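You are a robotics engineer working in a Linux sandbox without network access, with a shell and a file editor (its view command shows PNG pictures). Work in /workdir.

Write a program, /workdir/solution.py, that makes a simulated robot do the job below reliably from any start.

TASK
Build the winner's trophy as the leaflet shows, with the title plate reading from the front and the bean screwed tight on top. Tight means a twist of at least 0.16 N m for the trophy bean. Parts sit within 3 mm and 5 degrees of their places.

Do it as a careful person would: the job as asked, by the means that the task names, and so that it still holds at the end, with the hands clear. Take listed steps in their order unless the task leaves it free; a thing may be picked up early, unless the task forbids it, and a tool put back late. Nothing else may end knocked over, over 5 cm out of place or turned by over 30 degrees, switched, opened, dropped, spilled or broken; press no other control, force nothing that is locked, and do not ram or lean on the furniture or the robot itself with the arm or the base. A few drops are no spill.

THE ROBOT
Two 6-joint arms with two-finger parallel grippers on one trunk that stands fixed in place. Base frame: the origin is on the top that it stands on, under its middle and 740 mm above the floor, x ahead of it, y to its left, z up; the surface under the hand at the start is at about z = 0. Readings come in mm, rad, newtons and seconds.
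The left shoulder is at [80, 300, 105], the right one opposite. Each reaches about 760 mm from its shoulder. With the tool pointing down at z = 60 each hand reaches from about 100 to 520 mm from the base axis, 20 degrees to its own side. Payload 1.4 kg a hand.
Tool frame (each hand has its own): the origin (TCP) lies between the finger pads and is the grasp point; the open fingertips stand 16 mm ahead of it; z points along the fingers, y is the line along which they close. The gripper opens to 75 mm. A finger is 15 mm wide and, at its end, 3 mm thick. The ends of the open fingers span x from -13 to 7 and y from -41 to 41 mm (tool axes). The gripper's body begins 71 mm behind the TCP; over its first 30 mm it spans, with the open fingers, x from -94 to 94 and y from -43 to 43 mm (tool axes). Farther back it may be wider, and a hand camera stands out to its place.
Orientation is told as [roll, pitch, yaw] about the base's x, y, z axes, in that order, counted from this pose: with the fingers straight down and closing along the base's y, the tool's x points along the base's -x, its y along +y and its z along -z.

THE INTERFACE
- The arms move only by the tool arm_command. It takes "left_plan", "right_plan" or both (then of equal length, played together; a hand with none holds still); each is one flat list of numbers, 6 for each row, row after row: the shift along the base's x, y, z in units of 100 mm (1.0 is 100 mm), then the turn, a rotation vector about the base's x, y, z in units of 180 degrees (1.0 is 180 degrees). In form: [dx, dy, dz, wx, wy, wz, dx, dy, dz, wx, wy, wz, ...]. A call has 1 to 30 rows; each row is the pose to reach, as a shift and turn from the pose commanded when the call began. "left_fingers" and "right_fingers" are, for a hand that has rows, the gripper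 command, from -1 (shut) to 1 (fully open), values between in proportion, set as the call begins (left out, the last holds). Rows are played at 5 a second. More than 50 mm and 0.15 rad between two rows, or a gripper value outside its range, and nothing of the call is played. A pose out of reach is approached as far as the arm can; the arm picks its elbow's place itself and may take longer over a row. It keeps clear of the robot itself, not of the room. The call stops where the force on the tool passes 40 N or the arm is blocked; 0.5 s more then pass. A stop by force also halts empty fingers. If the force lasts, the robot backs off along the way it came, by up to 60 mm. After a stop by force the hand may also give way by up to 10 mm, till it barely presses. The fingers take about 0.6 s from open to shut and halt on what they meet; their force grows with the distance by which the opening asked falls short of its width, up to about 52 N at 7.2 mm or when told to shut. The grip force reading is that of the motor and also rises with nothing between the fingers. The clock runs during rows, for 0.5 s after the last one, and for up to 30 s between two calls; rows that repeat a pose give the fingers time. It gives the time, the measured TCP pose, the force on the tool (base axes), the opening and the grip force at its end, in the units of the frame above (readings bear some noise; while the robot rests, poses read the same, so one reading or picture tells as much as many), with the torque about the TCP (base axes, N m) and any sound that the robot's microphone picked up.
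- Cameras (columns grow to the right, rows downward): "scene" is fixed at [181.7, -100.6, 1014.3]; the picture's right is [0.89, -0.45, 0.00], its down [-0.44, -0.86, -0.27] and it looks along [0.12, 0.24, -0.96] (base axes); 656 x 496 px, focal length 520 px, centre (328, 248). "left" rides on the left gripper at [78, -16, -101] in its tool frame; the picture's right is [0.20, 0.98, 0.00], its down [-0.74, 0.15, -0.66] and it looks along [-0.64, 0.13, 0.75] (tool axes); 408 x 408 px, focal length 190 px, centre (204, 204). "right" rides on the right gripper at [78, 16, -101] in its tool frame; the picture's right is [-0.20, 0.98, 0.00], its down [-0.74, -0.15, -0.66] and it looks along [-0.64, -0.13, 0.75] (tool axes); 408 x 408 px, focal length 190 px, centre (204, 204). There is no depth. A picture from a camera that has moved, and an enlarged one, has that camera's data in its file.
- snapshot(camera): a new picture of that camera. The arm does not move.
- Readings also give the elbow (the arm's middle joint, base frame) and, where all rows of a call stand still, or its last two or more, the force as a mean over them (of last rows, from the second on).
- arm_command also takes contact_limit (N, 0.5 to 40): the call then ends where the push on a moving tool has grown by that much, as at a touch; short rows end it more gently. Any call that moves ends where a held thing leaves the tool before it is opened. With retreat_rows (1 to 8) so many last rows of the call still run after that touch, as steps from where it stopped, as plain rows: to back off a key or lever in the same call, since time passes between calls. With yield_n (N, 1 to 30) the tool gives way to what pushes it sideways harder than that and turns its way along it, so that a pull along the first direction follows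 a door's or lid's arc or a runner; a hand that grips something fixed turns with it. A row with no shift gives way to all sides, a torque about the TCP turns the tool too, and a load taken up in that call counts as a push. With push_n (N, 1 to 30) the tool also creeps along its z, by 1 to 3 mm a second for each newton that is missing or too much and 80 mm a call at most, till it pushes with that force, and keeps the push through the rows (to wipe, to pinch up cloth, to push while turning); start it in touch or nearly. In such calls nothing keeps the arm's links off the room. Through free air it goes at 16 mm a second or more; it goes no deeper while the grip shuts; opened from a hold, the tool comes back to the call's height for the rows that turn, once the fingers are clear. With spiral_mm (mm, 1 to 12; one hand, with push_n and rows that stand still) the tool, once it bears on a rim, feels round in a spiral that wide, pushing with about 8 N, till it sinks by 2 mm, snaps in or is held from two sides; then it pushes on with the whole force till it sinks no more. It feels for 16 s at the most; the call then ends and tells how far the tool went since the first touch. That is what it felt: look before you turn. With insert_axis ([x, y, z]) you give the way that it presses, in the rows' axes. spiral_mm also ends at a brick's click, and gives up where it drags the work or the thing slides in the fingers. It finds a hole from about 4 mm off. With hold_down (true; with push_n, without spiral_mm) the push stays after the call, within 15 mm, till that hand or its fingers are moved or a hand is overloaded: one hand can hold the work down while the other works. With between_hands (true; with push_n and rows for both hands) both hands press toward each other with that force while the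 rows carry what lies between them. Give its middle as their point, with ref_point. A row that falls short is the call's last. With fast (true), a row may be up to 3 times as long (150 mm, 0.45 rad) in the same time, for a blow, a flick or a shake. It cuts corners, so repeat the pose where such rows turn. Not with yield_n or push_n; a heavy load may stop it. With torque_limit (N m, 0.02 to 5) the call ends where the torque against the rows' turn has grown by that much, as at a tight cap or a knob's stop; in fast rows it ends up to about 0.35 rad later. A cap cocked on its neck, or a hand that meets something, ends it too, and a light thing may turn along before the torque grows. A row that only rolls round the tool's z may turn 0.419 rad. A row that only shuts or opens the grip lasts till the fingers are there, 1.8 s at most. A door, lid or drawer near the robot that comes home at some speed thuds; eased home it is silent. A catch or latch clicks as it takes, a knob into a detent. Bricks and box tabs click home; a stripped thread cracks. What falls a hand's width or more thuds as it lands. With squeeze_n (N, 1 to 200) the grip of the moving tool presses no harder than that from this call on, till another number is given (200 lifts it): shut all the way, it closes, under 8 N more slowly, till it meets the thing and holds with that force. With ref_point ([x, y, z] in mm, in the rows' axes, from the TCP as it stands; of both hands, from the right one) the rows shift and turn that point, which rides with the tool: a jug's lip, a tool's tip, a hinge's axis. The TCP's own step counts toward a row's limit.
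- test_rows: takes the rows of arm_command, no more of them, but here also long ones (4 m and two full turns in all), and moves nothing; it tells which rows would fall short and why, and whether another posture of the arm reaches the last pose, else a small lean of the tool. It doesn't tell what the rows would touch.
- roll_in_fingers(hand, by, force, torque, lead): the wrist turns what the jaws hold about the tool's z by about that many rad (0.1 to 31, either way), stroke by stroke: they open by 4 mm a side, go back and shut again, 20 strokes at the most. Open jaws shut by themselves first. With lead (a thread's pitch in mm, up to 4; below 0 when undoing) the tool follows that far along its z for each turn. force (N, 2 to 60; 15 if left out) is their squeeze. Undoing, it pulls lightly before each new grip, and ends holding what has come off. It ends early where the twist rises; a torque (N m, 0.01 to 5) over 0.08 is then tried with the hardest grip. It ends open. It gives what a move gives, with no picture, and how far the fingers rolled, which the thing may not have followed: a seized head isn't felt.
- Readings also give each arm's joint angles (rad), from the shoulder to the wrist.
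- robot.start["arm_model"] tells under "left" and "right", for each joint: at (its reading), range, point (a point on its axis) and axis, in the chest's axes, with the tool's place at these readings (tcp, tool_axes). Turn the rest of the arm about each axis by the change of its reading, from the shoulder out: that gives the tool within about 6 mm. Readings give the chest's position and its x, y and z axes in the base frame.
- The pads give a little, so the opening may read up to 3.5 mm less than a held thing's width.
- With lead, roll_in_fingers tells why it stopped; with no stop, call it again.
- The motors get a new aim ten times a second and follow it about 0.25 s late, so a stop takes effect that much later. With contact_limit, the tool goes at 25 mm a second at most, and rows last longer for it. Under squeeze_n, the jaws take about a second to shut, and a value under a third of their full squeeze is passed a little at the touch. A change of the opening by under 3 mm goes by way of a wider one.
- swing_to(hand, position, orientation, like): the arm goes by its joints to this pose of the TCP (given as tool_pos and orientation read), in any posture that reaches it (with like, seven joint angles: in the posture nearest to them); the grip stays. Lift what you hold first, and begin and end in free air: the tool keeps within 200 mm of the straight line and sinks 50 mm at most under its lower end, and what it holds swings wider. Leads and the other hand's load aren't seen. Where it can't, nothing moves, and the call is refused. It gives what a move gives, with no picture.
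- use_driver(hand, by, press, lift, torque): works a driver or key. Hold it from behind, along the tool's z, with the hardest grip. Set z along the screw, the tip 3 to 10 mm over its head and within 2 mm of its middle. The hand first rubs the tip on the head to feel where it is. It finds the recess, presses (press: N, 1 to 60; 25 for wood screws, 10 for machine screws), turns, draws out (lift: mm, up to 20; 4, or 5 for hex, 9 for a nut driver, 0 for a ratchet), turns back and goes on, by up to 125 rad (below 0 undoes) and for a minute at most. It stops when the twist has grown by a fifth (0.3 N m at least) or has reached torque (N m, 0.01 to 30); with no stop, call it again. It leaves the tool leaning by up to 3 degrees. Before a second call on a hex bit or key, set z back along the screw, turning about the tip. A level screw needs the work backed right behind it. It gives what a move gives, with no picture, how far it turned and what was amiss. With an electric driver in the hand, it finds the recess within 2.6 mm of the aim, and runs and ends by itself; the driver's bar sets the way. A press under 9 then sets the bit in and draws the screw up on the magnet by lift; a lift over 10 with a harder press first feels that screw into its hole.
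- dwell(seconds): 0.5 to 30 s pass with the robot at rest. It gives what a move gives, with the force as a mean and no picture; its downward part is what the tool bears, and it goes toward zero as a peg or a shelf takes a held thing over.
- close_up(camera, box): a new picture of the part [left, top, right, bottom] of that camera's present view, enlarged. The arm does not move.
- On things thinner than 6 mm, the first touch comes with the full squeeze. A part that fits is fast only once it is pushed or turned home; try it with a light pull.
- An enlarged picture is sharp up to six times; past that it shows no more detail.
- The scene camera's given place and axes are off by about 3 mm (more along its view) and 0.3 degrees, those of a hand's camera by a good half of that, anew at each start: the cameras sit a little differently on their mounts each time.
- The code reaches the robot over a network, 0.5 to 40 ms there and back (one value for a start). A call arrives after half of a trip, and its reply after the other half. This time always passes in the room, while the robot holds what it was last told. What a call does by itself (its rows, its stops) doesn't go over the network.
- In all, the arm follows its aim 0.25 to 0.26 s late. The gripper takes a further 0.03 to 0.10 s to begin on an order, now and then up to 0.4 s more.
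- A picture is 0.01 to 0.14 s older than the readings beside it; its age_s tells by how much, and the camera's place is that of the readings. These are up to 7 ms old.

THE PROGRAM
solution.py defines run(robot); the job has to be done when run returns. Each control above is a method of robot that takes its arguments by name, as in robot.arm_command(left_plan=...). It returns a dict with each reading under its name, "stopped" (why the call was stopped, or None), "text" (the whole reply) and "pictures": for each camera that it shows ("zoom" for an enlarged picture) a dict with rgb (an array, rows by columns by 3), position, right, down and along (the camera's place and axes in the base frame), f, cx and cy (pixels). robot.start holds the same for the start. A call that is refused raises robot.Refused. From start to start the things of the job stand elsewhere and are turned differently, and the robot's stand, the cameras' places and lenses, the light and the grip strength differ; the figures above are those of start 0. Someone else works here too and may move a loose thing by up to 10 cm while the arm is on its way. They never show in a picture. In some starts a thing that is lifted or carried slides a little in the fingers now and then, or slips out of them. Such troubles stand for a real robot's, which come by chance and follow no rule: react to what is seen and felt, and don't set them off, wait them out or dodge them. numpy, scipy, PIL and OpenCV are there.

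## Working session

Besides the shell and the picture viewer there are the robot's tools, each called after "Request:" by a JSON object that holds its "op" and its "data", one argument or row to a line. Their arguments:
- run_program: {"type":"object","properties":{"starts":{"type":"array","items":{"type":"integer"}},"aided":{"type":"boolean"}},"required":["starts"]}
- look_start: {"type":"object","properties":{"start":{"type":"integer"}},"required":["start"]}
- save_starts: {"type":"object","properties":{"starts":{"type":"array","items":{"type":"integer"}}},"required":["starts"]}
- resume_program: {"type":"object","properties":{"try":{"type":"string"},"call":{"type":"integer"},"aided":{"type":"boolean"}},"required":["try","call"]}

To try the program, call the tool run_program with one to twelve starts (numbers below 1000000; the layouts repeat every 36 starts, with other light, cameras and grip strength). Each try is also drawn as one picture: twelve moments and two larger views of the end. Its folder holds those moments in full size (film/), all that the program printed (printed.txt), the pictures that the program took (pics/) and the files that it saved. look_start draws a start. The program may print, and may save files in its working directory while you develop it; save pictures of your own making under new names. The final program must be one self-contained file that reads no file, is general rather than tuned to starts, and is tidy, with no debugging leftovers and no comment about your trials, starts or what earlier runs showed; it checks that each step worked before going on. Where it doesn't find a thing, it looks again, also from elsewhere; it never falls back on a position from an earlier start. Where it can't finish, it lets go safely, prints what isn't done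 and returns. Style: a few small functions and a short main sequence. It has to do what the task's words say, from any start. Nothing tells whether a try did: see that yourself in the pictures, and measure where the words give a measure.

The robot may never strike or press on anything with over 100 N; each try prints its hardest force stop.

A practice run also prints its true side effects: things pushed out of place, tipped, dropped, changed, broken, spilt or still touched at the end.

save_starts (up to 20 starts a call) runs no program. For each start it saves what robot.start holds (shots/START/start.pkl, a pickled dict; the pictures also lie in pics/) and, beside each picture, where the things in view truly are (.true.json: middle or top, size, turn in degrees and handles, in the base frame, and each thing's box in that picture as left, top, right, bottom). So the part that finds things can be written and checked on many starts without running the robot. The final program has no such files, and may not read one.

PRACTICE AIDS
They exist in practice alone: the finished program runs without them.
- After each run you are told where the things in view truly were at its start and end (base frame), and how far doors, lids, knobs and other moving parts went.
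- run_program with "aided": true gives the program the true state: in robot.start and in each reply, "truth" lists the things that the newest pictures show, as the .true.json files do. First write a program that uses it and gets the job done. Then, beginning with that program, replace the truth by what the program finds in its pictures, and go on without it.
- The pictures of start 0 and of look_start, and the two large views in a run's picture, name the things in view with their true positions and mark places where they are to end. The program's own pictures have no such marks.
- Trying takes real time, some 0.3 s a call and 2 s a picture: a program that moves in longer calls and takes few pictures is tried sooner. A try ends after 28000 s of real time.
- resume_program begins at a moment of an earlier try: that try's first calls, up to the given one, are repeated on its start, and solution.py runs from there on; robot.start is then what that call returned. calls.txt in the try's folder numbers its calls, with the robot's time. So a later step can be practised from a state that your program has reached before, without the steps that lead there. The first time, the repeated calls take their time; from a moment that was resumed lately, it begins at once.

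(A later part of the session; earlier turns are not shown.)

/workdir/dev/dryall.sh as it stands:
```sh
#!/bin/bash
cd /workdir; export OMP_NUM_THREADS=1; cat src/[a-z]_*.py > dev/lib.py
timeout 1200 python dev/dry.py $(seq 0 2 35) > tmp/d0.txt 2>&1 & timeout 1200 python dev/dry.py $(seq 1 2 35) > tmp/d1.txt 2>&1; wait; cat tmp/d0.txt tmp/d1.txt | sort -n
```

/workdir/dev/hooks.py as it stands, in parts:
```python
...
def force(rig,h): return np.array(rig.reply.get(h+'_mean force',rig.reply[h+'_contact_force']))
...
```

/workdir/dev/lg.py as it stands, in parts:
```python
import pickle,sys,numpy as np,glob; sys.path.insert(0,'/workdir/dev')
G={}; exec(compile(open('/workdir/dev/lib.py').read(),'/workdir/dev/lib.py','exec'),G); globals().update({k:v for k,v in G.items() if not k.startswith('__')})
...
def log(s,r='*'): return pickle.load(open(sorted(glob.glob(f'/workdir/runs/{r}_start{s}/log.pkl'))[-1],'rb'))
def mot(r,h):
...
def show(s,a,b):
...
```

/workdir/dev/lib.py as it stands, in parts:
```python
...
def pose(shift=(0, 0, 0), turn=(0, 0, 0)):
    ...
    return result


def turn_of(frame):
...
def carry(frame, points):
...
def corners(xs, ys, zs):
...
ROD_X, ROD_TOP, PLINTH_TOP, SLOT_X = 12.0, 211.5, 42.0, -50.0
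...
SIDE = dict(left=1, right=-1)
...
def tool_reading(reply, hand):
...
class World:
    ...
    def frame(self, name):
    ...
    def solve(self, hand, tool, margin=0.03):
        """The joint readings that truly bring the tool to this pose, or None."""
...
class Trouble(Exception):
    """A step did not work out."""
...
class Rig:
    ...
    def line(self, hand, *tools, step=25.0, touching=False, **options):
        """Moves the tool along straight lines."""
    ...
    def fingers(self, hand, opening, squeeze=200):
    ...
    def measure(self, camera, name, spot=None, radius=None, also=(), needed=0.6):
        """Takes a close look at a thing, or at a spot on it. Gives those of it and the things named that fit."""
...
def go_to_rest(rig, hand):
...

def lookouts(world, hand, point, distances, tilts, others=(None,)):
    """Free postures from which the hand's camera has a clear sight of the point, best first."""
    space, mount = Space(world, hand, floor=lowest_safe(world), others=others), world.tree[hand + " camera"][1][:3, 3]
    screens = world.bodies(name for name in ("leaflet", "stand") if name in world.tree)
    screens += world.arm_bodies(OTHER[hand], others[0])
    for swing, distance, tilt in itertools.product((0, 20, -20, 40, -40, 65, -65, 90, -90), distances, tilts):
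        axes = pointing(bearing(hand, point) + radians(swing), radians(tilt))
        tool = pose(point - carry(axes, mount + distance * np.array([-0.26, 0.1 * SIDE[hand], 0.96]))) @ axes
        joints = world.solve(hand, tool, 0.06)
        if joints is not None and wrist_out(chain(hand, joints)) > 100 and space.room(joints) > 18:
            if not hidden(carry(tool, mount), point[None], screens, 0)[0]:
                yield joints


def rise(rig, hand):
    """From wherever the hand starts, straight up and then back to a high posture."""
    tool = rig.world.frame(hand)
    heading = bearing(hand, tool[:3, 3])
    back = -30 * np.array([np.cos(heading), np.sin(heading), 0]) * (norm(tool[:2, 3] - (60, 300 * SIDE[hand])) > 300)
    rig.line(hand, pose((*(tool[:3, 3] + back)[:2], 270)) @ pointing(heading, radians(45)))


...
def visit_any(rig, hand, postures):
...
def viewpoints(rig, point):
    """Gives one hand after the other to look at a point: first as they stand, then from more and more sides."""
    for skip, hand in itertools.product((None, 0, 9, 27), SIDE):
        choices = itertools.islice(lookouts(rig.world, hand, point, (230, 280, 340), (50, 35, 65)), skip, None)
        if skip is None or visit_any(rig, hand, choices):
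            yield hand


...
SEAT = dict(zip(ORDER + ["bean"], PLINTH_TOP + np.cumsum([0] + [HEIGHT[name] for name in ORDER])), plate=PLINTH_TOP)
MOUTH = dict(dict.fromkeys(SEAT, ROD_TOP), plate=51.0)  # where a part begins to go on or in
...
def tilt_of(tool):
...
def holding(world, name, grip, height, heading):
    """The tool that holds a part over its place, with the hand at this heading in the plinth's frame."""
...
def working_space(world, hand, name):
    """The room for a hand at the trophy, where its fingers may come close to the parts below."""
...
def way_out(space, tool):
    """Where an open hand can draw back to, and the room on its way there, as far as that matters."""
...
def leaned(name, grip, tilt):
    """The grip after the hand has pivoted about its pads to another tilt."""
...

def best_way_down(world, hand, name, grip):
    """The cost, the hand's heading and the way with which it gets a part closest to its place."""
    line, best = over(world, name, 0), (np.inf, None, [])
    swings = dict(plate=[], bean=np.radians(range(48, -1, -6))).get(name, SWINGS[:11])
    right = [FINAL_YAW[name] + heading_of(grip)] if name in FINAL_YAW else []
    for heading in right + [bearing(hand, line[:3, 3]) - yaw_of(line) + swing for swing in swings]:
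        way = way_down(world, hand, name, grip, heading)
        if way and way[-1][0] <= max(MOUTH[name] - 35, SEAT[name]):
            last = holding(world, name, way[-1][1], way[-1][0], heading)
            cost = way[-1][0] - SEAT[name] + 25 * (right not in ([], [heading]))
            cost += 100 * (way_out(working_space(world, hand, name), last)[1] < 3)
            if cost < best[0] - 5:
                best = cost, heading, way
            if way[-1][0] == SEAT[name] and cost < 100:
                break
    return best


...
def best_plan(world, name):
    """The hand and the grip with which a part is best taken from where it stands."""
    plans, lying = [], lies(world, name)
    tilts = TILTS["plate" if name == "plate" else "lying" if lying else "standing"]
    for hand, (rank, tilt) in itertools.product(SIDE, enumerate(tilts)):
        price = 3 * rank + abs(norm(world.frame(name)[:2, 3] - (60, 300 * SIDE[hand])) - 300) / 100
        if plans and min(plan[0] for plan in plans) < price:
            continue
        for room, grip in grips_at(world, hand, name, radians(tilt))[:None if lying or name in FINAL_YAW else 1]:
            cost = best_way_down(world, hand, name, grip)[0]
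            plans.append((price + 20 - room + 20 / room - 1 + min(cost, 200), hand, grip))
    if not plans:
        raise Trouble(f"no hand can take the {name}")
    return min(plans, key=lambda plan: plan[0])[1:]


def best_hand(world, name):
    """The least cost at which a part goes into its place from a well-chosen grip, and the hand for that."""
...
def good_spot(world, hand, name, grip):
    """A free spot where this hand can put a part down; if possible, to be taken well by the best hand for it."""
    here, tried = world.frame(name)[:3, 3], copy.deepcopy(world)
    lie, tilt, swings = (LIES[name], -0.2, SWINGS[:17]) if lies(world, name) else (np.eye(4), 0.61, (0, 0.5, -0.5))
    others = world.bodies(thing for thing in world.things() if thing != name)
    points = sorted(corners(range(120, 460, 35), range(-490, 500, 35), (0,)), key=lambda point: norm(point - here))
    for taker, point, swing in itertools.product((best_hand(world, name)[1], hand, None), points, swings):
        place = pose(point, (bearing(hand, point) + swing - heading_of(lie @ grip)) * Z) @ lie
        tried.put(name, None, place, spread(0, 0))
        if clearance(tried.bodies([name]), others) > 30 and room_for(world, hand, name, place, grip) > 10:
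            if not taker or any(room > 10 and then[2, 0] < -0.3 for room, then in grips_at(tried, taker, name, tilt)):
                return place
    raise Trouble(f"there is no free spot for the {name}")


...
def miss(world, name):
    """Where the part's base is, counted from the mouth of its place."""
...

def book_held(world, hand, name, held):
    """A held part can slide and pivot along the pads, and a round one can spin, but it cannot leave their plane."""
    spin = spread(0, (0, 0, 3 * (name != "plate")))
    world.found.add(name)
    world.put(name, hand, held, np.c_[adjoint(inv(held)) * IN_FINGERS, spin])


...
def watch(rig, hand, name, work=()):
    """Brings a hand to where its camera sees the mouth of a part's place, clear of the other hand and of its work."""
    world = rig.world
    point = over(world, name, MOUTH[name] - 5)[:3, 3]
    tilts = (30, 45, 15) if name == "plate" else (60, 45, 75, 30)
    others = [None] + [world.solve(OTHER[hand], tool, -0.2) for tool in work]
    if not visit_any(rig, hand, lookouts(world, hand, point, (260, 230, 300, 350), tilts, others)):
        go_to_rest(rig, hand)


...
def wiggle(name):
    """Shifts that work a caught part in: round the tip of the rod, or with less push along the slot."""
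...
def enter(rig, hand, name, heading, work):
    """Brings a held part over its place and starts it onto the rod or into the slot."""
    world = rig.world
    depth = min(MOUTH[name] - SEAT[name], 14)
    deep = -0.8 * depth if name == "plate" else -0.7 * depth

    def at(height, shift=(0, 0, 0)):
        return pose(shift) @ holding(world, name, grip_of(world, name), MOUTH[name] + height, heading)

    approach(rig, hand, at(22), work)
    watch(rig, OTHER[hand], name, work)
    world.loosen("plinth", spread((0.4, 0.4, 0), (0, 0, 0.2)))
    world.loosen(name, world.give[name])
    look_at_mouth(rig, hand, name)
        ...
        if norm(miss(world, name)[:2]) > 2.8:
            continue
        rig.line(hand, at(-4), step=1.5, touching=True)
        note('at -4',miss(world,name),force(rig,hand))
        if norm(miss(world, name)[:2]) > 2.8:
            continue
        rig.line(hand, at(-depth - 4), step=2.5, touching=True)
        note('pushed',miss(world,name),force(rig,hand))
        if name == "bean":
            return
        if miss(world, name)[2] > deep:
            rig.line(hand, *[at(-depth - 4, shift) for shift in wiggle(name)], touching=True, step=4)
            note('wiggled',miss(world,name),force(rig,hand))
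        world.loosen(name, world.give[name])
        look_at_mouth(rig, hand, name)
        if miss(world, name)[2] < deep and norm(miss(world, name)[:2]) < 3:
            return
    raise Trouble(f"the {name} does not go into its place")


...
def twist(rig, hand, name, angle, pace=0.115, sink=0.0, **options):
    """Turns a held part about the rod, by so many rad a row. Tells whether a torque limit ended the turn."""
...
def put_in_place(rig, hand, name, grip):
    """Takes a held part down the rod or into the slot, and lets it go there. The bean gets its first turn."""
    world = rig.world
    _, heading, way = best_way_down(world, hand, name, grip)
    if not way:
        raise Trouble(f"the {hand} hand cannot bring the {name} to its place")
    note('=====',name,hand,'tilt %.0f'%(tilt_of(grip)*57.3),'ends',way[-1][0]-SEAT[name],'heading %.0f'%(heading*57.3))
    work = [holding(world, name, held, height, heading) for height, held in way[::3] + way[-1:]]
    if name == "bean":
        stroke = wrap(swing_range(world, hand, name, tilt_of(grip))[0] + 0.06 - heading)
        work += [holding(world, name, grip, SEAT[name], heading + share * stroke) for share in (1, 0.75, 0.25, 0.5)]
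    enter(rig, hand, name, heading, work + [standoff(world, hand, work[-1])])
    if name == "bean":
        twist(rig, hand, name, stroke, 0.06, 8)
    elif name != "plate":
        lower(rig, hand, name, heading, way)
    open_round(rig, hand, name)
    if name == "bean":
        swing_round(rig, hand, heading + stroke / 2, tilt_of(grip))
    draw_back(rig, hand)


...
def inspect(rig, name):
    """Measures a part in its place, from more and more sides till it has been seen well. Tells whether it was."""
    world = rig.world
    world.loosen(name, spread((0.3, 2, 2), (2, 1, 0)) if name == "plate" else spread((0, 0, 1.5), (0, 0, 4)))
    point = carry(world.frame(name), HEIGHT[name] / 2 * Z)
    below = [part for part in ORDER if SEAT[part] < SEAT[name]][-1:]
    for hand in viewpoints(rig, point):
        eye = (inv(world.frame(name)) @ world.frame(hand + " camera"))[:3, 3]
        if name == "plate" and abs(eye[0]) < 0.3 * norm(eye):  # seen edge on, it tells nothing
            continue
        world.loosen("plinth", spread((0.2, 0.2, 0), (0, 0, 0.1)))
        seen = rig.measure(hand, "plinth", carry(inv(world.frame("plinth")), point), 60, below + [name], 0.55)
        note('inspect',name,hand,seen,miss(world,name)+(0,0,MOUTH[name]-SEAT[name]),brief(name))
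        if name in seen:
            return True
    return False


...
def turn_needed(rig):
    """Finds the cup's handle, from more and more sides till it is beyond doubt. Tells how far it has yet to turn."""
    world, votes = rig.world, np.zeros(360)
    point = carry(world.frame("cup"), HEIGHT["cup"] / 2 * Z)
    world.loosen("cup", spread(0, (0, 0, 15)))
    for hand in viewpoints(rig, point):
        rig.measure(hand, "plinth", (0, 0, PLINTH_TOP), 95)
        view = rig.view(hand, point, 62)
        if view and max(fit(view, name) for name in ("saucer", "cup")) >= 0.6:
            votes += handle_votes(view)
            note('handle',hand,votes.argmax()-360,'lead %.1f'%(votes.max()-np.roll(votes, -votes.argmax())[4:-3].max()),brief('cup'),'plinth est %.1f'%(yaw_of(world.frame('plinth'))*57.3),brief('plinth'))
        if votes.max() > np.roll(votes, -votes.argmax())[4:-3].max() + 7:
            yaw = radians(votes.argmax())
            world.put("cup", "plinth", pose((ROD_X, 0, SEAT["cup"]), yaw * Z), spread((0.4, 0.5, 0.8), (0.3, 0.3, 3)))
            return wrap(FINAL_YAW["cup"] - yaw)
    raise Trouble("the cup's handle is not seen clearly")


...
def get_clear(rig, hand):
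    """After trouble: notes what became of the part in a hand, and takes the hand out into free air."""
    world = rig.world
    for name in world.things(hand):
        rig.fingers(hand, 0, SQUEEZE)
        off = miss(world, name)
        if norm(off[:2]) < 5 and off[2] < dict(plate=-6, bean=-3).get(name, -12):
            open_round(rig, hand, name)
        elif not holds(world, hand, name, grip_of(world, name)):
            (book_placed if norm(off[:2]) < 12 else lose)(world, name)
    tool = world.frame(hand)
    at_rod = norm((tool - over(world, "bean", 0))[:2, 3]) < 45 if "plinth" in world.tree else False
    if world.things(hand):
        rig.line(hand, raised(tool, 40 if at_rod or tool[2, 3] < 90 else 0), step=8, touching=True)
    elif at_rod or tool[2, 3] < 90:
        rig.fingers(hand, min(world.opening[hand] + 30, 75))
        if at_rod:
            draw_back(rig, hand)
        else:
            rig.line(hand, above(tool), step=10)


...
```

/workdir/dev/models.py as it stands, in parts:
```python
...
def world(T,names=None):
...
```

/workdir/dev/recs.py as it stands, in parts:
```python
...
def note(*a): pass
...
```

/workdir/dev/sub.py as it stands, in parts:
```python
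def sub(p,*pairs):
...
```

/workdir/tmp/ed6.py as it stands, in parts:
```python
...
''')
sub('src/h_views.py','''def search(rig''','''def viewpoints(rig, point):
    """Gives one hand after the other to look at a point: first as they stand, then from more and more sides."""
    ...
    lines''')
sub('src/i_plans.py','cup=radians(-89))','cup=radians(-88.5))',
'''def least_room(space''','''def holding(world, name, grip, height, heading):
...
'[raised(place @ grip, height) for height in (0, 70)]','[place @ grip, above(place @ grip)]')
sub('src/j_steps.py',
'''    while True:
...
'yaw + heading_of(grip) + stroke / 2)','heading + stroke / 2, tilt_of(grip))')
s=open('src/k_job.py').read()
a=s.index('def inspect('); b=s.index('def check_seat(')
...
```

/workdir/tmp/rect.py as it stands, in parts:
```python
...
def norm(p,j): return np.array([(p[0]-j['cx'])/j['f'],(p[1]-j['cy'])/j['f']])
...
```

```bash
cd /workdir && export OMP_NUM_THREADS=1 && rm -rf src_bak6 && cp -r src src_bak6 && cat > tmp/e1.py <<'E'
import sys; sys.path.insert(0,'dev')
from sub import sub
sub('src/h_views.py',
'''def lookouts(''','''def stretch(hand, point):
    return hypot(point[1] - 300 * SIDE[hand], point[0] - 60)


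def lookouts(''',
'''* (norm(tool[:2, 3] - (60, 300 * SIDE[hand])) > 300)''','''* (stretch(hand, tool[:3, 3]) > 300)''',
'''    """Gives one hand after the other to look at a point: first as they stand, then from more and more sides."""
    for skip, hand in itertools.product((None, 0, 9, 27), SIDE):
        choices = itertools.islice(lookouts(rig.world, hand, point, (230, 280, 340), (50, 35, 65)), skip, None)
        if skip is None or visit_any(rig, hand, choices):
            yield hand
''','''    """Gives one camera after the other to look at a point: the hands as they stand, then from more and more sides."""
    for skip, hand in itertools.product((None, 0, 9, 27), SIDE):
        choices = itertools.islice(lookouts(rig.world, hand, point, (230, 280, 340, 180), (50, 35, 65)), skip, None)
        if skip is None or visit_any(rig, hand, choices):
            yield hand
    for hand in SIDE:
        go_to_rest(rig, hand)
    yield "scene"
''')
sub('src/i_plans.py',
'''def best_way_down(''','''def strained(world, hand, name, grip, heading):
    """Whether the arm would run out at the mouth if the part pivoted a little in the fingers."""
    pivoted = leaned(name, grip, tilt_of(grip) - 0.07)
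    return world.solve(hand, holding(world, name, pivoted, MOUTH[name] + 22, heading), 0.02) is None


def best_way_down(''',
'''            cost = way[-1][0] - SEAT[name] + 25 * (right not in ([], [heading]))
            cost += 100 * (way_out(working_space(world, hand, name), last)[1] < 3)
''','''            flaws = 15 * strained(world, hand, name, grip, heading)
            flaws += 100 * (way_out(working_space(world, hand, name), last)[1] < 3)
            cost = flaws + way[-1][0] - SEAT[name] + 25 * (right not in ([], [heading]))
''',
'''if way[-1][0] == SEAT[name] and cost < 100:''','''if way[-1][0] == SEAT[name] and not flaws:''',
'''abs(norm(world.frame(name)[:2, 3] - (60, 300 * SIDE[hand])) - 300) / 100''','''abs(stretch(hand, world.frame(name)[:3, 3]) - 300) / 100''',
'''    here, tried = world.frame(name)[:3, 3], copy.deepcopy(world)
''','''    here, tried, best = world.frame(name)[:3, 3], copy.deepcopy(world), best_hand(world, name)[1]
''',
'''    points = sorted(corners(range(120, 460, 35), range(-490, 500, 35), (0,)), key=lambda point: norm(point - here))
    for taker, point, swing in itertools.product((best_hand(world, name)[1], hand, None), points, swings):
''','''    points = sorted(corners(range(120, 460, 35), range(-490, 500, 35), (0,)),
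                    key=lambda point: norm(point - here) + 3 * max(stretch(hand, point), stretch(best, point), 430))
    for taker, point, swing in itertools.product((best, hand, None), points, swings):
''')
sub('src/j_steps.py',
'''(260, 230, 300, 350), tilts, others''','''(260, 230, 300, 350, 190), tilts, others''',
'''    deep = -0.8 * depth if name == "plate" else -0.7 * depth
''','''    deep = -depth * dict(plate=0.8, bean=0.35).get(name, 0.7)
''',
'''        if name == "bean":
            return
        if miss(world, name)[2] > deep:
            rig.line(hand, *[at(-depth - 4, shift) for shift in wiggle(name)], touching=True, step=4)
            note('wiggled',miss(world,name),force(rig,hand))
''','''        if miss(world, name)[2] > deep:
            rig.line(hand, *[at(-depth - 4, shift) for shift in wiggle(name)], touching=True, step=4)
            note('wiggled',miss(world,name),force(rig,hand))
        if name == "bean":
            return
''',
'''        twist(rig, hand, name, stroke, 0.06, 8)
''','''        twist(rig, hand, name, stroke, 0.06, 8)
        note('first turn',miss(world,name),force(rig,hand))
        if not started(world, name):
            twist(rig, hand, name, -stroke)
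            raise Trouble("the bean does not take the thread")
''',
'''def book_held(''','''def started(world, name):
    """Whether a part has gone far enough over the mouth of its place to stay there."""
    return miss(world, name)[2] < dict(plate=-6, bean=-2.8).get(name, -12)


def book_held(''')
sub('src/k_job.py',
'''        off = miss(world, name)
        if norm(off[:2]) < 5 and off[2] < dict(plate=-6, bean=-3).get(name, -12):
''','''        off = norm(miss(world, name)[:2])
        if off < 5 and started(world, name):
''',
'''(book_placed if norm(off[:2]) < 12 else lose)''','''(book_placed if off < 12 else lose)''',
'''    for hand in viewpoints(rig, point):
        eye = (inv(world.frame(name)) @ world.frame(hand + " camera"))[:3, 3]''','''    for camera in viewpoints(rig, point):
        eye = (inv(world.frame(name)) @ world.frame(camera + " camera"))[:3, 3]''',
'''rig.measure(hand, "plinth", carry(inv(world.frame("plinth")), point), 60''','''rig.measure(camera, "plinth", carry(inv(world.frame("plinth")), point), 60''',
"note('inspect',name,hand,","note('inspect',name,camera,",
'''    for hand in viewpoints(rig, point):
        rig.measure(hand, "plinth", (0, 0, PLINTH_TOP), 95)
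        view = rig.view(hand, point, 62)''','''    for camera in viewpoints(rig, point):
        rig.measure(camera, "plinth", (0, 0, PLINTH_TOP), 95)
        view = rig.view(camera, point, 62)''',
"note('handle',hand,","note('handle',camera,")
E
python tmp/e1.py && cat src/[a-z]_*.py > dev/lib.py && python tmp/v3.py | grep -v "^     " ; grep -v "   fit" runs/043_start188/notes.txt | awk '/SURVEYED/{f=1} f' | cut -c1-220 | grep -v "every row\|SAVED" | head -90
```

```text
[ 429.41 -205.66   -0.  ] -0.9323188939810644
left 28 cost 0.0 hd -40.750236996753586 grips []
left 35 cost 0.0 hd -10.748027154971066 grips []
left 42 cost 0.0 hd -4.747585186614559 grips []
left 48 cost 0.0 hd 1.2528567817419474 grips []
right 28 cost inf hd None grips [20, 20, 20, 20]
right 35 cost 15.0 hd 76.08183589145982 grips [20, 20, 20, 20]
right 42 cost 0.0 hd 100.08360376488582 grips [20, 20, 20, 20]
right 48 cost 0.0 hd 112.08448770159883 grips [20, 20, 20, 20]
right 42.00309377849554 [-2.58 -1.54  0.29 -1.54 -1.45 -2.06] [2.58 2.06 3.05 1.54 1.45 2.06]
75 190 2
60 230 2
[49] SURVEYED foot(1) column(5) collar(2) stem(2) saucer(2) cup(4/0) lid(1) bean(1/-6) rest(3/-1) plinth(1/-0) leaflet(12/4) wall 151
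[59] closed plate 2.3 [ 1.24 -0.07 -0.25] [-0.26  0.03 -0.04] [0.41 0.23 2.06]
[61] ===== plate left tilt 10 ends 0.0 heading -90
[67] seen {'plate', 'plinth'} [-1.36 -0.53 25.26] sd [0.43 0.96 1.26] in hand [-0.06  1.2   1.18  1.23  0.17  0.  ]
[71] seen {'plate', 'plinth'} [2.1  0.68 1.76] sd [0.3  0.32 0.37] in hand [0.04 0.88 1.14 0.99 0.06 0.02]
[72] at -4 [ 2.65 -0.45  1.19] [-0.6  0.4  3.3]
[73] pushed [ 2.95 -1.37 -0.39] [ 1.8 -4.   9.9]
[74] wiggled [ 2.18 -8.31 -2.21] [ 1.1 -5.5  4.5]
[76] seen {'plate', 'plinth'} [ 0.49 -7.53 -1.72] sd [0.32 0.32 0.33] in hand [ 0.26  2.36  1.42  3.27 -0.19  0.02]
[80] seen {'plate', 'plinth'} [2.12 1.41 5.23] sd [0.26 0.28 0.32] in hand [0.09 2.46 1.56 3.46 0.03 0.06]
[81] at -4 [-0.88  0.21 -3.58] [ 2.9 -3.5  1. ]
[82] pushed [-0.64 -0.35 -8.28] [ 3.3 -4.9  3.6]
[84] seen {'plate', 'plinth'} [-0.3  -0.3  -8.58] sd [0.33 0.32 0.3 ] in hand [ 0.13  2.62  1.34  3.5  -0.03 -0.06]
[88] inspect plate right {'plate', 'plinth'} [0.08 0.33 0.04] <plate 240 -51 60 y-90 t0>
[88] DONE plate wall 247
[91] refused foot right 35.00257814874628
[101] closed foot 54.0 [-0.31  0.15  0.85] [ 0.13 -0.25  0.19] [-0.24  0.67  2.73]
[103] ===== foot right tilt 35 ends 0.0 heading 91
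[107] seen {'foot', 'plinth'} [ 2.02 -2.12 25.26] sd [0.4  0.48 0.33] in hand [-0.52 -0.06  0.53  0.11 -0.29  0.9 ]
[111] seen {'foot', 'plinth'} [-0.76 -1.77  5.82] sd [0.23 0.38 0.35] in hand [-0.62 -0.07  0.55  0.13 -0.25  1.08]
[112] at -4 [ 0.16 -0.02 -1.82] [3.1 0.6 2.8]
[113] pushed [ -0.3    0.03 -18.14] [3.1 1.2 1.8]
[115] seen {'foot', 'plinth'} [  0.56  -0.33 -17.99] sd [0.22 0.37 0.36] in hand [-0.69 -0.13  0.59  0.05 -0.28  2.1 ]
[116] before pivot [  0.08  -0.36 -34.35] [3.2 1.4 1.5]
[118] pivoted [ -0.    0.  -35.8] [-2.7 -0.9 -3.4] 54.1 {'name': 'trophy foot', 'centre': [302.0, -50.0, 183.0], 'size': [56.0, 56.0, 18.0], 'yaw': -14.0, 'tilt': 3, 'foot_top_z': [172.0, 194.0]}
[119] low [-0.25 -0.08  9.44] [-0.8 -0.9  1.5]
[120] seat [-0.41 -0.19  0.92] [-0.6 -1.1  3.7]
[123] inspect foot left set() [-0.  0.  0.] <foot 302 -49 51 y-14 t0>
[124] inspect foot right {'foot', 'plinth'} [0.06 0.05 0.49] <foot 302 -49 51 y-14 t0>
[124] DONE foot wall 322
[134] closed column 31.9 [ 2.18 -1.15  0.23] [0.16 0.14 0.19] [-0.65  0.61  1.56]
[136] ===== column left tilt 35 ends 0.0 heading -25
[138] STOPPED stopped in row 7 (left hand): the held thing left the tool; the commanded pose is now the measured one
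[138] TROUBLE column the left arm was stopped: stopped in row 7 (left hand): the held thing left the tool; the commanded pose is now the measured one <column 383 428 17 y27 t86>
[140] search ['column'] column left [-0.35  0.26  1.44  1.24  0.03 -0.01]
[143] tried leaflet 0.99 1.00 -6 s0.5|
[144] tried column~ 0.50 0.00 44 s0.7| column 0.46 0.00 0 s0.7|
[145] tried rest 0.61 0.00 31 s0.5| column~ 0.61 0.00 -111 s0.6| column 0.56 0.00 0 s0.7| collar 0.48 0.00 0 s0.6|
[146] tried rest 0.73 0.00 36 s1.0|
[146] ROUND left ['leaflet'] | hunches {} | collar(1) stem(0) saucer(2) cup(2/0) lid(1) bean(2/-6) rest(2/0) plinth(0/-0) leaflet(12/4)
[146] search ['column'] None scene None
[148] tried leaflet 0.97 1.00 -5 s1.0|
[149] tried 
[150] tried 
[151] tried plinth 0.58 0.08 -136 s0.5| plinth 0.58 0.05 -51 s0.5|
[152] tried leaflet 0.94 0.98 -7 s0.5|
[153] tried 
[153] ROUND scene ['leaflet'] | hunches {} | collar(1) stem(0) saucer(2) cup(2/0) lid(1) bean(2/-6) rest(2/0) plinth(0/-0) leaflet(4/1)
[153] search ['column'] None left None
[155] tried leaflet 0.98 1.00 -5 s0.5|
[156] tried column~ 0.50 0.00 45 s0.7| column 0.46 0.00 0 s0.7|
[157] tried rest 0.61 0.00 -148 s0.5| column~ 0.60 0.00 70 s0.6| column 0.56 0.00 0 s0.7| collar 0.47 0.00 0 s0.6|
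[158] tried rest 0.74 0.00 36 s1.0|
[158] ROUND left ['leaflet'] | hunches {} | collar(1) stem(0) saucer(2) cup(2/0) lid(1) bean(2/-6) rest(2/0) plinth(0/-0) leaflet(4/1)
[158] search ['column'] None right None
[159] ROUND right [] | hunches {} | collar(1) stem(0) saucer(2) cup(2/0) lid(1) bean(2/-6) rest(2/0) plinth(0/-0) leaflet(4/1)
[159] search ['column'] None left [-0.17 -0.39  1.56  1.42  0.    0.  ]
[162] tried leaflet 0.97 0.95 -6 s1.0|
[163] tried 
[164] tried column~^ 0.71 0.27 2 s0.7| column^ 0.68 0.24 0 s0.7| rest 0.70 0.00 -1 s0.5|
[165] tried column~ 0.92 0.97 -164 s1.0|
[165] ROUND left ['column', 'leaflet'] | hunches {} | column(19) collar(1) stem(0) saucer(2) cup(2/0) lid(1) bean(2/-6) rest(2/0) plinth(0/-0) leaflet(4/1)
[174] closed column 33.0 [0.4  0.29 0.28] [-0.13 -0.06 -0.02] [-0.11 -0.46  1.  ]
[176] ===== column left tilt 78 ends 5.5 heading -25
[180] seen {'column', 'plinth'} [-12.91   3.2   27.87] sd [0.41 0.28 0.3 ] in hand [ 0.09  2.07  0.32  2.43 -0.08 -0.63]
[184] seen {'column', 'plinth'} [ 2.26 -0.33 -0.  ] sd [0.36 0.2  0.33] in hand [ 0.01  2.38  0.25  2.4  -0.02 -0.37]
[185] at -4 [ 2.28 -0.99 -1.38] [-1.2  0.5  3.3]
[186] pushed [ 4.06 -1.94 -1.66] [-2.7  1.6  4.8]
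[187] wiggled [  0.32   0.19 -21.11] [-0.4 -2.1 -1.8]
[189] seen {'column', 'plinth'} [ -0.09   1.21 -21.7 ] sd [0.38 0.2  0.39] in hand [-0.02  3.88  0.37  6.92 -0.13  0.88]
[190] low [ 0.51 -0.16 15.03] [ 0.3 -1.   2.5]
[191] seat [ 1.14 -1.4  17.53] [-3.4  5.  11.4]
[195] inspect column left {'plinth'} [0. 0. 0.] <column 303 -50 77 y-42 t0>
[196] inspect column right {'foot', 'column', 'plinth'} [ 0.36 -0.32  0.26] <column 303 -50 77 y-42 t0>
[196] DONE column wall 465
[208] closed collar 40.8 [ 0.21 -1.46 -0.37] [ 0.06  0.24 -0.24] [2.3  1.4  1.23]
[210] ===== collar right tilt 35 ends 0.0 heading 46
[211] !! left hand out of reach, approached as far as the arm can row 7 (row 7: the arm would meet the other arm; short by 29.0 mm and 0.035 rad)
[211] TROUBLE collar the left arm was stopped: left hand out of reach, approached as far as the arm can <collar 420 -11 82 y-27 t2>
[219] ===== collar right tilt 35 ends 0.0 heading 46
[223] seen {'collar', 'plinth'} [ 1.74  0.42 23.6 ] sd [0.27 0.3  0.27] in hand [-0.68  0.74  0.2  -0.18  0.33  0.61]
[227] seen {'collar', 'plinth'} [ 1.23 -1.38  2.95] sd [0.24 0.25 0.32] in hand [-0.83  0.88  0.09 -0.21  0.44  1.88]
[228] at -4 [ 0.46 -0.47 -2.98] [2.1 1.1 2. ]
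[229] pushed [  0.5   -0.36 -17.7 ] [1.8 1.8 3.3]
[231] seen {'collar', 'plinth'} [  0.19  -0.7  -18.1 ] sd [0.28 0.28 0.28] in hand [-0.79  0.75  0.03 -0.49  0.37  1.97]
[232] before pivot [ -0.09  -0.22 -33.44] [2.9 1.9 3.4]
[234] pivoted [ -0.     0.   -38.14] [-1.3 -1.4 -2.6] 41.1 {'name': 'trophy collar', 'centre': [303.0, -50.0, 178.0], 'size': [42.0, 42.0, 12.0], 'yaw': -111.0, 'tilt': 3, 'foot_top_z': [171.0, 186.0]}
[235] low [ 0.01 -1.12  9.68] [-1.4  0.6  3. ]
[236] seat [0.11 1.26 0.96] [-3.6  0.4  2.5]
[239] inspect collar left set() [-0.  0. -0.] <collar 304 -50 100 y-112 t0>
```

```bash
cd /workdir && export OMP_NUM_THREADS=1 && (dev/dryall.sh > tmp/dry_new.txt 2>&1 &) ; grep -v "   fit" runs/043_start188/notes.txt | awk '/DONE collar/{f=1} f' | cut -c1-220 | grep -v "every row\|SAVED" | head -40; python dev/lg.py 188 210 214; python dev/lg.py 188 243 275
```

```text
[240] DONE collar wall 579
[254] closed stem 0.0 [ -7.16 -24.04  18.05] [ 2.43 -1.5  -1.76] [-0.84 -0.69  1.03]
[254] TROUBLE stem the fingers did not get the stem <stem 139 83 10 y-25 t0>
[273] closed stem 24.1 [-6.6  -7.41  3.07] [ 1.1  -1.25 -0.72] [ 0.96 -0.03  3.06]
[275] ===== stem left tilt 35 ends 0.0 heading -55
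[279] seen {'stem', 'plinth'} [ 42.98 -36.99  -1.77] sd [0.96 1.27 0.68] in hand [ 0.35 -0.02  0.76 -0.53  0.38 -0.08]
[283] seen {'stem', 'plinth'} [ 29.8  -39.69  -8.21] sd [0.96 1.14 0.56] in hand [ 0.66 -0.29  0.63 -0.84  0.32 -0.71]
[287] seen {'stem', 'plinth'} [ 24.35 -42.99   0.77] sd [1.92 1.93 1.74] in hand [ 0.15 -0.16 -2.07  0.22  2.74 -3.6 ]
[291] seen {'stem', 'plinth'} [ 26.   -33.52  15.19] sd [0.43 0.4  0.25] in hand [-0.76  0.19 -1.81  0.77  3.33 -7.04]
[295] seen {'stem', 'plinth'} [ 27.15 -34.1   26.71] sd [0.61 0.62 0.53] in hand [-1.17  0.38 -2.51  1.12  3.65 -7.78]
[299] seen {'stem', 'plinth'} [ 21.25 -25.63  28.45] sd [0.35 0.31 0.24] in hand [-1.65  0.62 -2.6   1.76  4.62 -7.79]
[299] TROUBLE stem the stem does not go into its place <stem 324 -75 249 y-55 t7>
[306] ===== stem left tilt 39 ends 0.0 heading -55
[310] seen {'stem', 'plinth'} [11.17  9.89 28.82] sd [0.68 0.89 0.58] in hand [-4.32  2.09 -6.28  4.05  9.91 -5.47]
[314] seen {'stem', 'plinth'} [ 5.1  10.77 14.25] sd [0.31 0.33 0.28] in hand [-4.52  2.13 -6.33  4.23 10.33 -5.04]
[318] seen {'stem', 'plinth'} [-1.16  2.1  -0.56] sd [0.24 0.24 0.3 ] in hand [-4.59  2.17 -6.34  4.22 10.54 -5.98]
[319] at -4 [-0.04  2.61  0.35] [ 1.3 -4.1  2.4]
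[320] pushed [ 0.89  0.52 -2.94] [ 0.2 -3.5  4. ]
[321] wiggled [ -0.98   0.33 -15.09] [-1.1 -1.9  0.4]
[323] seen {'stem', 'plinth'} [  0.1    0.63 -15.  ] sd [0.27 0.27 0.33] in hand [-4.43  2.06 -6.45  3.98 10.8  -5.21]
[324] before pivot [  1.     1.52 -33.45] [ 2.9 -3.2  1.7]
[326] pivoted [ -0.    -0.   -30.11] [-0.2  0.  -2.8] 24.3 {'name': 'trophy stem', 'centre': [303.0, -50.0, 190.0], 'size': [26.0, 25.0, 20.0], 'yaw': -55.0, 'tilt': 2, 'foot_top_z': [179.0, 200.0]}
[327] low [ 0.86 -0.8  24.62] [ 2.9 -4.5  2. ]
[328] seat [ 1.04 -0.94 19.2 ] [ 3.4 -4.1  1.9]
[332] inspect stem left {'collar', 'stem', 'plinth'} [-0.1  -0.17  0.47] <stem 303 -50 116 y-55 t0>
[332] DONE stem wall 764
[342] closed saucer 26.4 [0.63 0.09 0.68] [-0.09  0.05 -0.28] [-0.46  0.43  2.06]
[344] ===== saucer right tilt 35 ends 0.0 heading 46
[349] seen {'saucer', 'plinth'} [ 2.78 -2.17 20.76] sd [0.28 0.27 0.3 ] in hand [-0.74 -0.21 -2.32  0.18 -0.05  0.46]
[353] seen {'saucer', 'plinth'} [-0.92 -1.34  4.38] sd [0.24 0.24 0.33] in hand [-0.73 -0.2  -2.35  0.16 -0.06  0.55]
[354] at -4 [-0.34  0.19 -4.67] [1.9 3.  2.3]
[355] pushed [ -0.52  -0.48 -18.59] [1.5 3.4 0.6]
[357] seen {'saucer', 'plinth'} [ -1.06  -0.28 -19.12] sd [0.24 0.25 0.36] in hand [-0.88 -0.26 -2.4   0.1   0.03  0.4 ]
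[358] low [-0.51 -0.47  8.73] [1.9 1.5 1.8]
[359] seat [0.29 0.15 0.92] [0.8 2.4 4. ]
[363] inspect saucer left {'saucer', 'plinth'} [0.23 0.14 0.87] <saucer 304 -50 136 y61 t0>
[363] DONE saucer wall 822
[367] !! left hand out of reach, approached as far as the arm can row 16 (row 16: joint 4 at its end (1 is at the shoulder); short by 18.0 mm and 0.087 rad)
[367] TROUBLE cup the left arm was stopped: left hand out of reach, approached as far as the arm can <cup 465 271 19 y72 t0>
[382] closed cup 56.9 [ 1.36  0.31 -0.06] [0.15 0.07 0.15] [ 1.42 -0.6   2.29]
210 t 282.3 right 3 rows [410.8  -1.   98.7] hd 131 tilt 34 [ 0.58  0.72  0.96  1.43  0.6  -1.73] open 40.8 []
211 t 285.1 left 28 rows [364.5 -39.7 189.2] hd -23 tilt 89 [-1.06  0.02  2.34 -0.77  0.67 -0.06] open 45.9 [('left hand out of reach, approached as far as the arm can', 'row 7 (row 7: the arm would meet the other arm; short by 29.0 mm and 0.035 rad)')]
212 t 287.0 right 7 rows [421.   -0.9 104.4] hd 129 tilt 34 [ 0.57  0.73  0.94  1.42  0.6  -1.72] open 40.8 []
213 t 288.3 right 4 rows [427.7   1.3 109.6] hd 129 tilt 34 [ 0.56  0.72  0.93  1.4   0.61 -1.71] open 40.8 []
214 t 290.3 right 7 rows [428.2   1.1 109.9] hd 129 tilt 34 [ 0.56  0.72  0.93  1.4   0.61 -1.71] open 40.8 []
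243 test_rows None
244 t 343.7 left 10 rows [167.1 165.4 114.1] hd -18 tilt 39 [-1.36 -0.56  2.33  1.16  0.67 -0.9 ] open 47.8 []
245 close_up left
246 t 346.1 left 8 rows [156.7 166.7  56.8] hd -22 tilt 37 [-1.4  -0.56  2.54  0.95  0.64 -0.88] open 47.8 []
247 close_up left
248 t 348.1 left 6 rows [150.6 155.3  58. ] hd -24 tilt 36 [-1.43 -0.53  2.52  0.93  0.62 -0.87] open 47.8 []
249 close_up left
250 t 349.8 left 5 rows [151.7 147.3  54.5] hd -25 tilt 34 [-1.4  -0.51  2.52  0.89  0.58 -0.84] open 47.8 []
251 close_up left
252 t 352.2 left 8 rows [143.8 145.2  35.8] hd -26 tilt 33 [-1.42 -0.48  2.57  0.81  0.55 -0.85] open 47.8 []
253 t 354.0 left 6 rows [140.7 130.7  29.1] hd -26 tilt 33 [-1.41 -0.45  2.58  0.73  0.52 -0.85] open 47.8 []
254 t 357.5 left 7 rows [139.9 136.8  23. ] hd -26 tilt 32 [-1.41 -0.45  2.6   0.73  0.52 -0.85] open 0.0 []
255 t 358.8 left 3 rows [139.8 136.8  22.9] hd -26 tilt 32 [-1.41 -0.45  2.6   0.73  0.52 -0.85] open 30.0 []
256 t 361.2 left 9 rows [140.3 156.1 102.4] hd -27 tilt 30 [-1.4  -0.53  2.32  1.16  0.52 -0.83] open 30.0 []
257 t 365.4 left 18 rows [413.2 521.4 364.7] hd 32 tilt 65 [ 0.57 -0.04  1.27  0.79 -0.02 -0.03] open 30.0 []
258 t 368.9 right 14 rows [ 327.4 -473.7  361.1] hd -33 tilt 59 [-0.57 -0.29  1.4   1.01 -0.02  0.  ] open 54.0 []
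259 t 370.2 left 4 rows [397.3 524.2 359.5] hd 34 tilt 64 [ 0.59 -0.09  1.32  0.8   0.   -0.01] open 30.0 []
260 t 371.2 right 2 rows [ 321.  -479.7  364.5] hd -35 tilt 60 [-0.6  -0.3   1.4   1.   -0.01  0.  ] open 54.0 []
261 t 372.5 left 3 rows [384.3 520.9 351.7] hd 35 tilt 62 [ 0.59 -0.11  1.35  0.83  0.01 -0.01] open 48.0 []
262 test_rows None
263 t 377.6 left 22 rows [147.7 160.3  77.3] hd -25 tilt 30 [-1.36 -0.53  2.42  1.05  0.53 -0.81] open 48.0 []
264 close_up left
265 t 379.6 left 6 rows [141.4 148.2  36.7] hd -25 tilt 31 [-1.39 -0.48  2.56  0.85  0.51 -0.85] open 48.0 []
266 close_up left
267 t 381.4 left 5 rows [141.4 131.6  37.7] hd -26 tilt 31 [-1.4  -0.43  2.53  0.8   0.51 -0.84] open 48.0 []
268 close_up left
269 t 382.9 left 4 rows [147.2 117.2  39.6] hd -26 tilt 32 [-1.38 -0.4   2.51  0.74  0.5  -0.82] open 48.0 []
270 close_up left
271 t 384.4 left 4 rows [144.9 110.6  26.6] hd -26 tilt 33 [-1.4  -0.37  2.55  0.67  0.5  -0.84] open 48.0 []
272 t 386.2 left 6 rows [144.8 107.1  15.8] hd -26 tilt 33 [-1.4  -0.34  2.58  0.6   0.5  -0.85] open 47.8 []
273 t 389.1 left 7 rows [144.5 104.9  15.9] hd -26 tilt 33 [-1.41 -0.34  2.58  0.59  0.5  -0.85] open 24.1 []
274 t 390.7 left 5 rows [144.5 106.6  39.8] hd -26 tilt 33 [-1.4  -0.37  2.49  0.73  0.5  -0.85] open 24.1 []
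275 t 391.8 left 3 rows [147.5  96.2  84. ] hd -26 tilt 33 [-1.4  -0.37  2.31  0.9   0.5  -0.85] open 24.1 []
```

```bash
cd /workdir && export OMP_NUM_THREADS=1 && cat > tmp/v4.py <<'E'
import sys; sys.path.insert(0,'dev')
from lg import *
D=log(188,'043'); L=D['log']
cmd={h:tool_reading(D['start'],h) for h in SIDE}
for e in L:
    if e['control']!='arm_command': continue
    for h in SIDE:
        if h+'_plan' in e['args']:
            rows=np.reshape(e['args'][h+'_plan'],(-1,6)); r=rows[-1]; before=cmd[h]
            T=pose(turn=r[3:]*pi)@cmd[h]; T[:3,3]=cmd[h][:3,3]+100*r[:3]; M=tool_reading(e['r'],h); cmd[h]=T
            fl=[(k,v) for k,v in e['r'].items() if 'reach' in k or k=='stopped' and v]
            if h=='left' and (195<e['n']<246 or 362<e['n']<380): print(e['n'],len(rows),'cmd',T[:3,3],'meas',M[:3,3],'diff',(T-M)[:3,3],turn_of(T@inv(M))*57.3,fl)
            if e['n'] in(211,) : print(before[:3,3]+100*rows[:,:3])
            if e['r'].get('stopped'): cmd[h]=M
E
python tmp/v4.py; grep -n "^ *211\|^211" runs/043_start188/calls.txt | cut -c1-200
```

```text
197 2 cmd [259.21 -19.36  92.59] meas [259.5 -20.2  92. ] diff [-0.29  0.84  0.59] [ 0.08 -0.28  0.02] []
211 28 cmd [427.72 434.79 478.81] meas [364.5 -39.7 189.2] diff [ 63.22 474.49 289.61] [ 4.59 -3.09 48.06] [('left hand out of reach, approached as far as the arm can', 'row 7 (row 7: the arm would meet the other arm; short by 29.0 mm and 0.035 rad)')]
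[[283.71 -27.93 115.87]
 [305.21 -29.98 137.09]
 [327.11 -29.26 159.65]
 [349.03 -25.7  183.47]
 [370.59 -19.25 208.42]
 [391.4   -9.92 234.39]
 [411.09   2.2  261.25]
 [429.28  17.   288.88]
 [445.6   34.32 317.14]
 [459.71  53.92 345.89]
 [471.32  75.54 375.  ]
 [480.14  98.89 404.31]
 [485.93 123.6  433.69]
 [488.52 149.32 462.99]
 [487.76 175.63 492.07]
 [483.56 202.12 520.78]
 [475.88 228.35 548.97]
 [464.75 253.9  576.51]
 [450.25 278.32 603.26]
 [432.51 301.19 629.09]
 [442.37 318.43 611.99]
 [449.1  337.52 592.84]
 [452.42 357.51 572.02]
 [452.04 377.85 549.85]
 [447.8  397.93 526.68]
 [439.66 417.12 502.88]
 [427.72 434.79 478.81]
 [427.72 434.79 478.81]]
216 24 cmd [386.18 955.31 649.97] meas [351.  515.3 412.2] diff [ 35.18 440.01 237.77] [16.33 19.13 29.89] []
218 3 cmd [367.5  949.31 642.13] meas [335.6 511.6 405.4] diff [ 31.9  437.71 236.73] [17.69 19.76 28.93] []
221 15 cmd [290.42 551.64 550.81] meas [257.2 111.9 312.3] diff [ 33.22 439.74 238.51] [ 19.54 -19.69  27.67] []
241 2 cmd [289.55 539.9  539.99] meas [253.5 101.  304.3] diff [ 36.05 438.9  235.69] [ 20.13 -19.66  28.01] []
242 3 cmd [289.55 539.9  539.99] meas [254.   99.4 302.4] diff [ 35.55 440.5  237.59] [ 20.08 -19.83  27.96] []
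244 10 cmd [200.95 608.24 349.54] meas [167.1 165.4 114.1] diff [ 33.85 442.84 235.44] [ 35.91 -12.32  14.29] []
364 2 cmd [270.92 493.56 516.99] meas [235.4  55.4 279.2] diff [ 35.52 438.16 237.79] [ 17.91 -24.85  25.23] []
365 3 cmd [270.92 493.56 516.99] meas [235.   55.1 279.1] diff [ 35.92 438.46 237.89] [ 17.8  -24.82  25.42] []
367 22 cmd [502.19 693.27 333.19] meas [429.1 210.9 248.4] diff [ 73.09 482.37  84.79] [41.35 41.09 41.55] [('left hand out of reach, approached as far as the arm can', 'row 16 (row 16: joint 4 at its end (1 is at the shoulder); short by 18.0 mm and 0.087 rad)')]
370 10 cmd [393.95 961.75 449.19] meas [322.4 482.3 360.5] diff [ 71.55 479.45  88.69] [28.89 20.12 60.46] []
372 2 cmd [395.9  961.47 447.65] meas [323.3 481.5 359. ] diff [ 72.6  479.97  88.65] [29.25 21.03 59.87] []
374 3 cmd [395.56 961.07 449.42] meas [324.2 481.1 360.5] diff [ 71.36 479.97  88.92] [29.18 20.89 60.21] []
376 12 cmd [535.73 737.67 192.91] meas [463.9 256.6 106.6] diff [ 71.83 481.07  86.31] [22.75 47.71 47.33] []
378 5 cmd [534.95 737.4  149.51] meas [462.5 258.1  60. ] diff [ 72.45 479.3   89.51] [20.89 45.97 48.69] []
211:211 285.1 s arm_command
```

```bash
cd /workdir && export OMP_NUM_THREADS=1 && cat > tmp/v5.py <<'E'
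import sys; sys.path.insert(0,'dev')
from lg import *
D=log(188,'043'); L=D['log']
for e in L[208:217]+L[365:371]:
    r=e['r']
    if 'left_tool_pos' in r: print(e['n'],e['control'],[k for k in e['args'] if 'plan' in k],r['time'],r['left_tool_pos'],mot(r,'left'),r['left_contact_force'],r['right_tool_pos'],r['right_contact_force'])
print(L[210]['r'].keys())
E
python tmp/v5.py; grep -h "out of reach" runs/0[34]*/notes.txt | sed 's/^\[[0-9]*\] //' | sed 's/row [0-9]*//g; s/short by.*//' | sort | uniq -c; grep -l "out of reach" runs/0[34]*/notes.txt | wc -l;  ls runs/0[34]*/notes.txt | wc -l
```

```text
209 arm_command ['right_plan'] 281.2 [258.8, -19.6, 91.7] [-1.38  0.08  2.68 -1.02  0.96 -0.1 ] [1.6, -1.4, -2.9] [408.2, -2.5, 48.5] [-0.9, 1.4, -2.4]
210 arm_command ['right_plan'] 282.3 [258.8, -19.6, 91.7] [-1.38  0.08  2.68 -1.02  0.96 -0.1 ] [0.3, -3.0, -2.0] [410.8, -1.0, 98.7] [-1.9, 0.7, -2.0]
211 arm_command ['left_plan'] 285.1 [364.5, -39.7, 189.2] [-1.06  0.02  2.34 -0.77  0.67 -0.06] [-8.7, -7.5, -7.5] [419.6, -2.2, 100.8] [2.9, -0.4, -0.4]
212 arm_command ['right_plan'] 287.0 [365.9, -39.9, 193.0] [-1.06  0.02  2.34 -0.78  0.67 -0.06] [-8.6, -5.9, -7.4] [421.0, -0.9, 104.4] [0.8, 0.0, -0.8]
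213 arm_command ['right_plan'] 288.3 [369.1, -38.7, 199.1] [-1.05  0.02  2.33 -0.8   0.67 -0.06] [-6.1, -6.3, -7.0] [427.7, 1.3, 109.6] [-0.6, 0.5, -1.6]
214 arm_command ['right_plan'] 290.3 [369.3, -38.7, 199.6] [-1.05  0.01  2.33 -0.8   0.67 -0.06] [-5.4, -6.7, -6.0] [428.2, 1.1, 109.9] [0.9, 1.0, -0.6]
215 arm_command ['right_plan'] 291.4 [371.1, -37.8, 203.8] [-1.05  0.01  2.33 -0.81  0.67 -0.06] [-5.9, -6.9, -6.1] [433.0, 3.3, 114.6] [3.2, 2.5, -0.3]
216 arm_command ['left_plan'] 301.1 [351.0, 515.3, 412.2] [ 0.54 -0.14  1.16  0.96  0.23 -0.09] [-0.7, -1.0, -2.2] [432.4, 3.9, 115.5] [2.7, 1.0, 0.4]
217 arm_command ['right_plan'] 306.7 [351.4, 515.6, 412.0] [ 0.54 -0.14  1.16  0.96  0.23 -0.09] [-0.8, -0.3, -3.0] [322.1, -477.3, 356.9] [1.1, 0.1, 3.0]
367 arm_command ['left_plan'] 537.9 [429.1, 210.9, 248.4] [-0.38  0.33  0.97  1.53  0.54 -1.05] [0.3, -0.4, 0.1] [274.4, -66.1, 229.6] [0.2, 0.4, -1.6]
368 arm_command ['right_plan'] 539.0 [429.0, 211.0, 248.4] [-0.38  0.33  0.97  1.53  0.54 -1.05] [1.1, -1.1, 1.7] [273.8, -66.8, 231.3] [-1.6, -1.3, -2.2]
369 arm_command ['right_plan'] 540.9 [429.0, 211.1, 248.2] [-0.38  0.33  0.97  1.53  0.54 -1.05] [0.0, -1.1, 1.5] [250.2, -91.9, 283.8] [-0.2, -0.3, -2.0]
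370 arm_command ['left_plan'] 543.5 [322.4, 482.3, 360.5] [ 0.59 -0.3   1.42  0.98  0.03 -0.01] [2.2, 0.2, 2.5] [250.1, -92.0, 284.0] [0.1, 0.6, -1.3]
371 arm_command ['right_plan'] 546.7 [322.3, 482.3, 360.3] [ 0.59 -0.3   1.42  0.98  0.03 -0.01] [2.7, -0.6, 2.2] [328.6, -475.8, 360.1] [0.3, 0.7, -2.3]
dict_keys(['stopped', 'time', 'left_tool_pos', 'left_orientation', 'left_contact_force', 'left_moment', 'left_opening', 'left_grip_force', 'left_joint angles', 'left_elbow', 'left hand out of reach, approached as far as the arm can', 'right_tool_pos', 'right_orientation', 'right_contact_force', 'right_moment', 'right_opening', 'right_grip_force', 'right_joint angles', 'right_elbow', "left joints allow a turn about the tool's z of", 'chest position', 'chest axes', 'truth', 'pics'])
      1 !! left hand out of reach, approached as far as the arm can  (: joint 4 at its end (1 is at the shoulder); 
      1 !! left hand out of reach, approached as far as the arm can  (: the arm would meet the other arm; 
      7 !! left hand out of reach, approached as far as the arm can  (: the arm would meet the robot's body; 
      1 !! right hand out of reach, approached as far as the arm can  (: joint 4 at its end (1 is at the shoulder); 
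      7 !! right hand out of reach, approached as far as the arm can  (: the arm would meet the robot's body; 
      1 TROUBLE collar the left arm was stopped: left hand out of reach, approached as far as the arm can <collar 420 -11 82 y-27 t2>
      7 TROUBLE column the right arm was stopped: right hand out of reach, approached as far as the arm can {'name': 'trophy column', 'centre': [149.0, -64.0, 17.0], 'size': [34.0, 32.0, 34.0], 'yaw': 135.0, 'tilt': 0, 'foot_top_z': [0.0, 34.0]}
      1 TROUBLE cup the left arm was stopped: left hand out of reach, approached as far as the arm can <cup 465 271 19 y72 t0>
      7 TROUBLE foot the left arm was stopped: left hand out of reach, approached as far as the arm can {'name': 'trophy foot', 'centre': [32.0, 136.0, 9.0], 'size': [56.0, 56.0, 18.0], 'yaw': 69.0, 'tilt': 0, 'foot_top_z': [0.0, 18.0]}
      1 TROUBLE saucer the right arm was stopped: right hand out of reach, approached as far as the arm can {'name': 'trophy saucer', 'centre': [363.0, -234.0, 10.0], 'size': [84.0, 84.0, 20.0], 'yaw': -176.0, 'tilt': 0, 'foot_top_z': [0.0, 20.0]}
4
105
```

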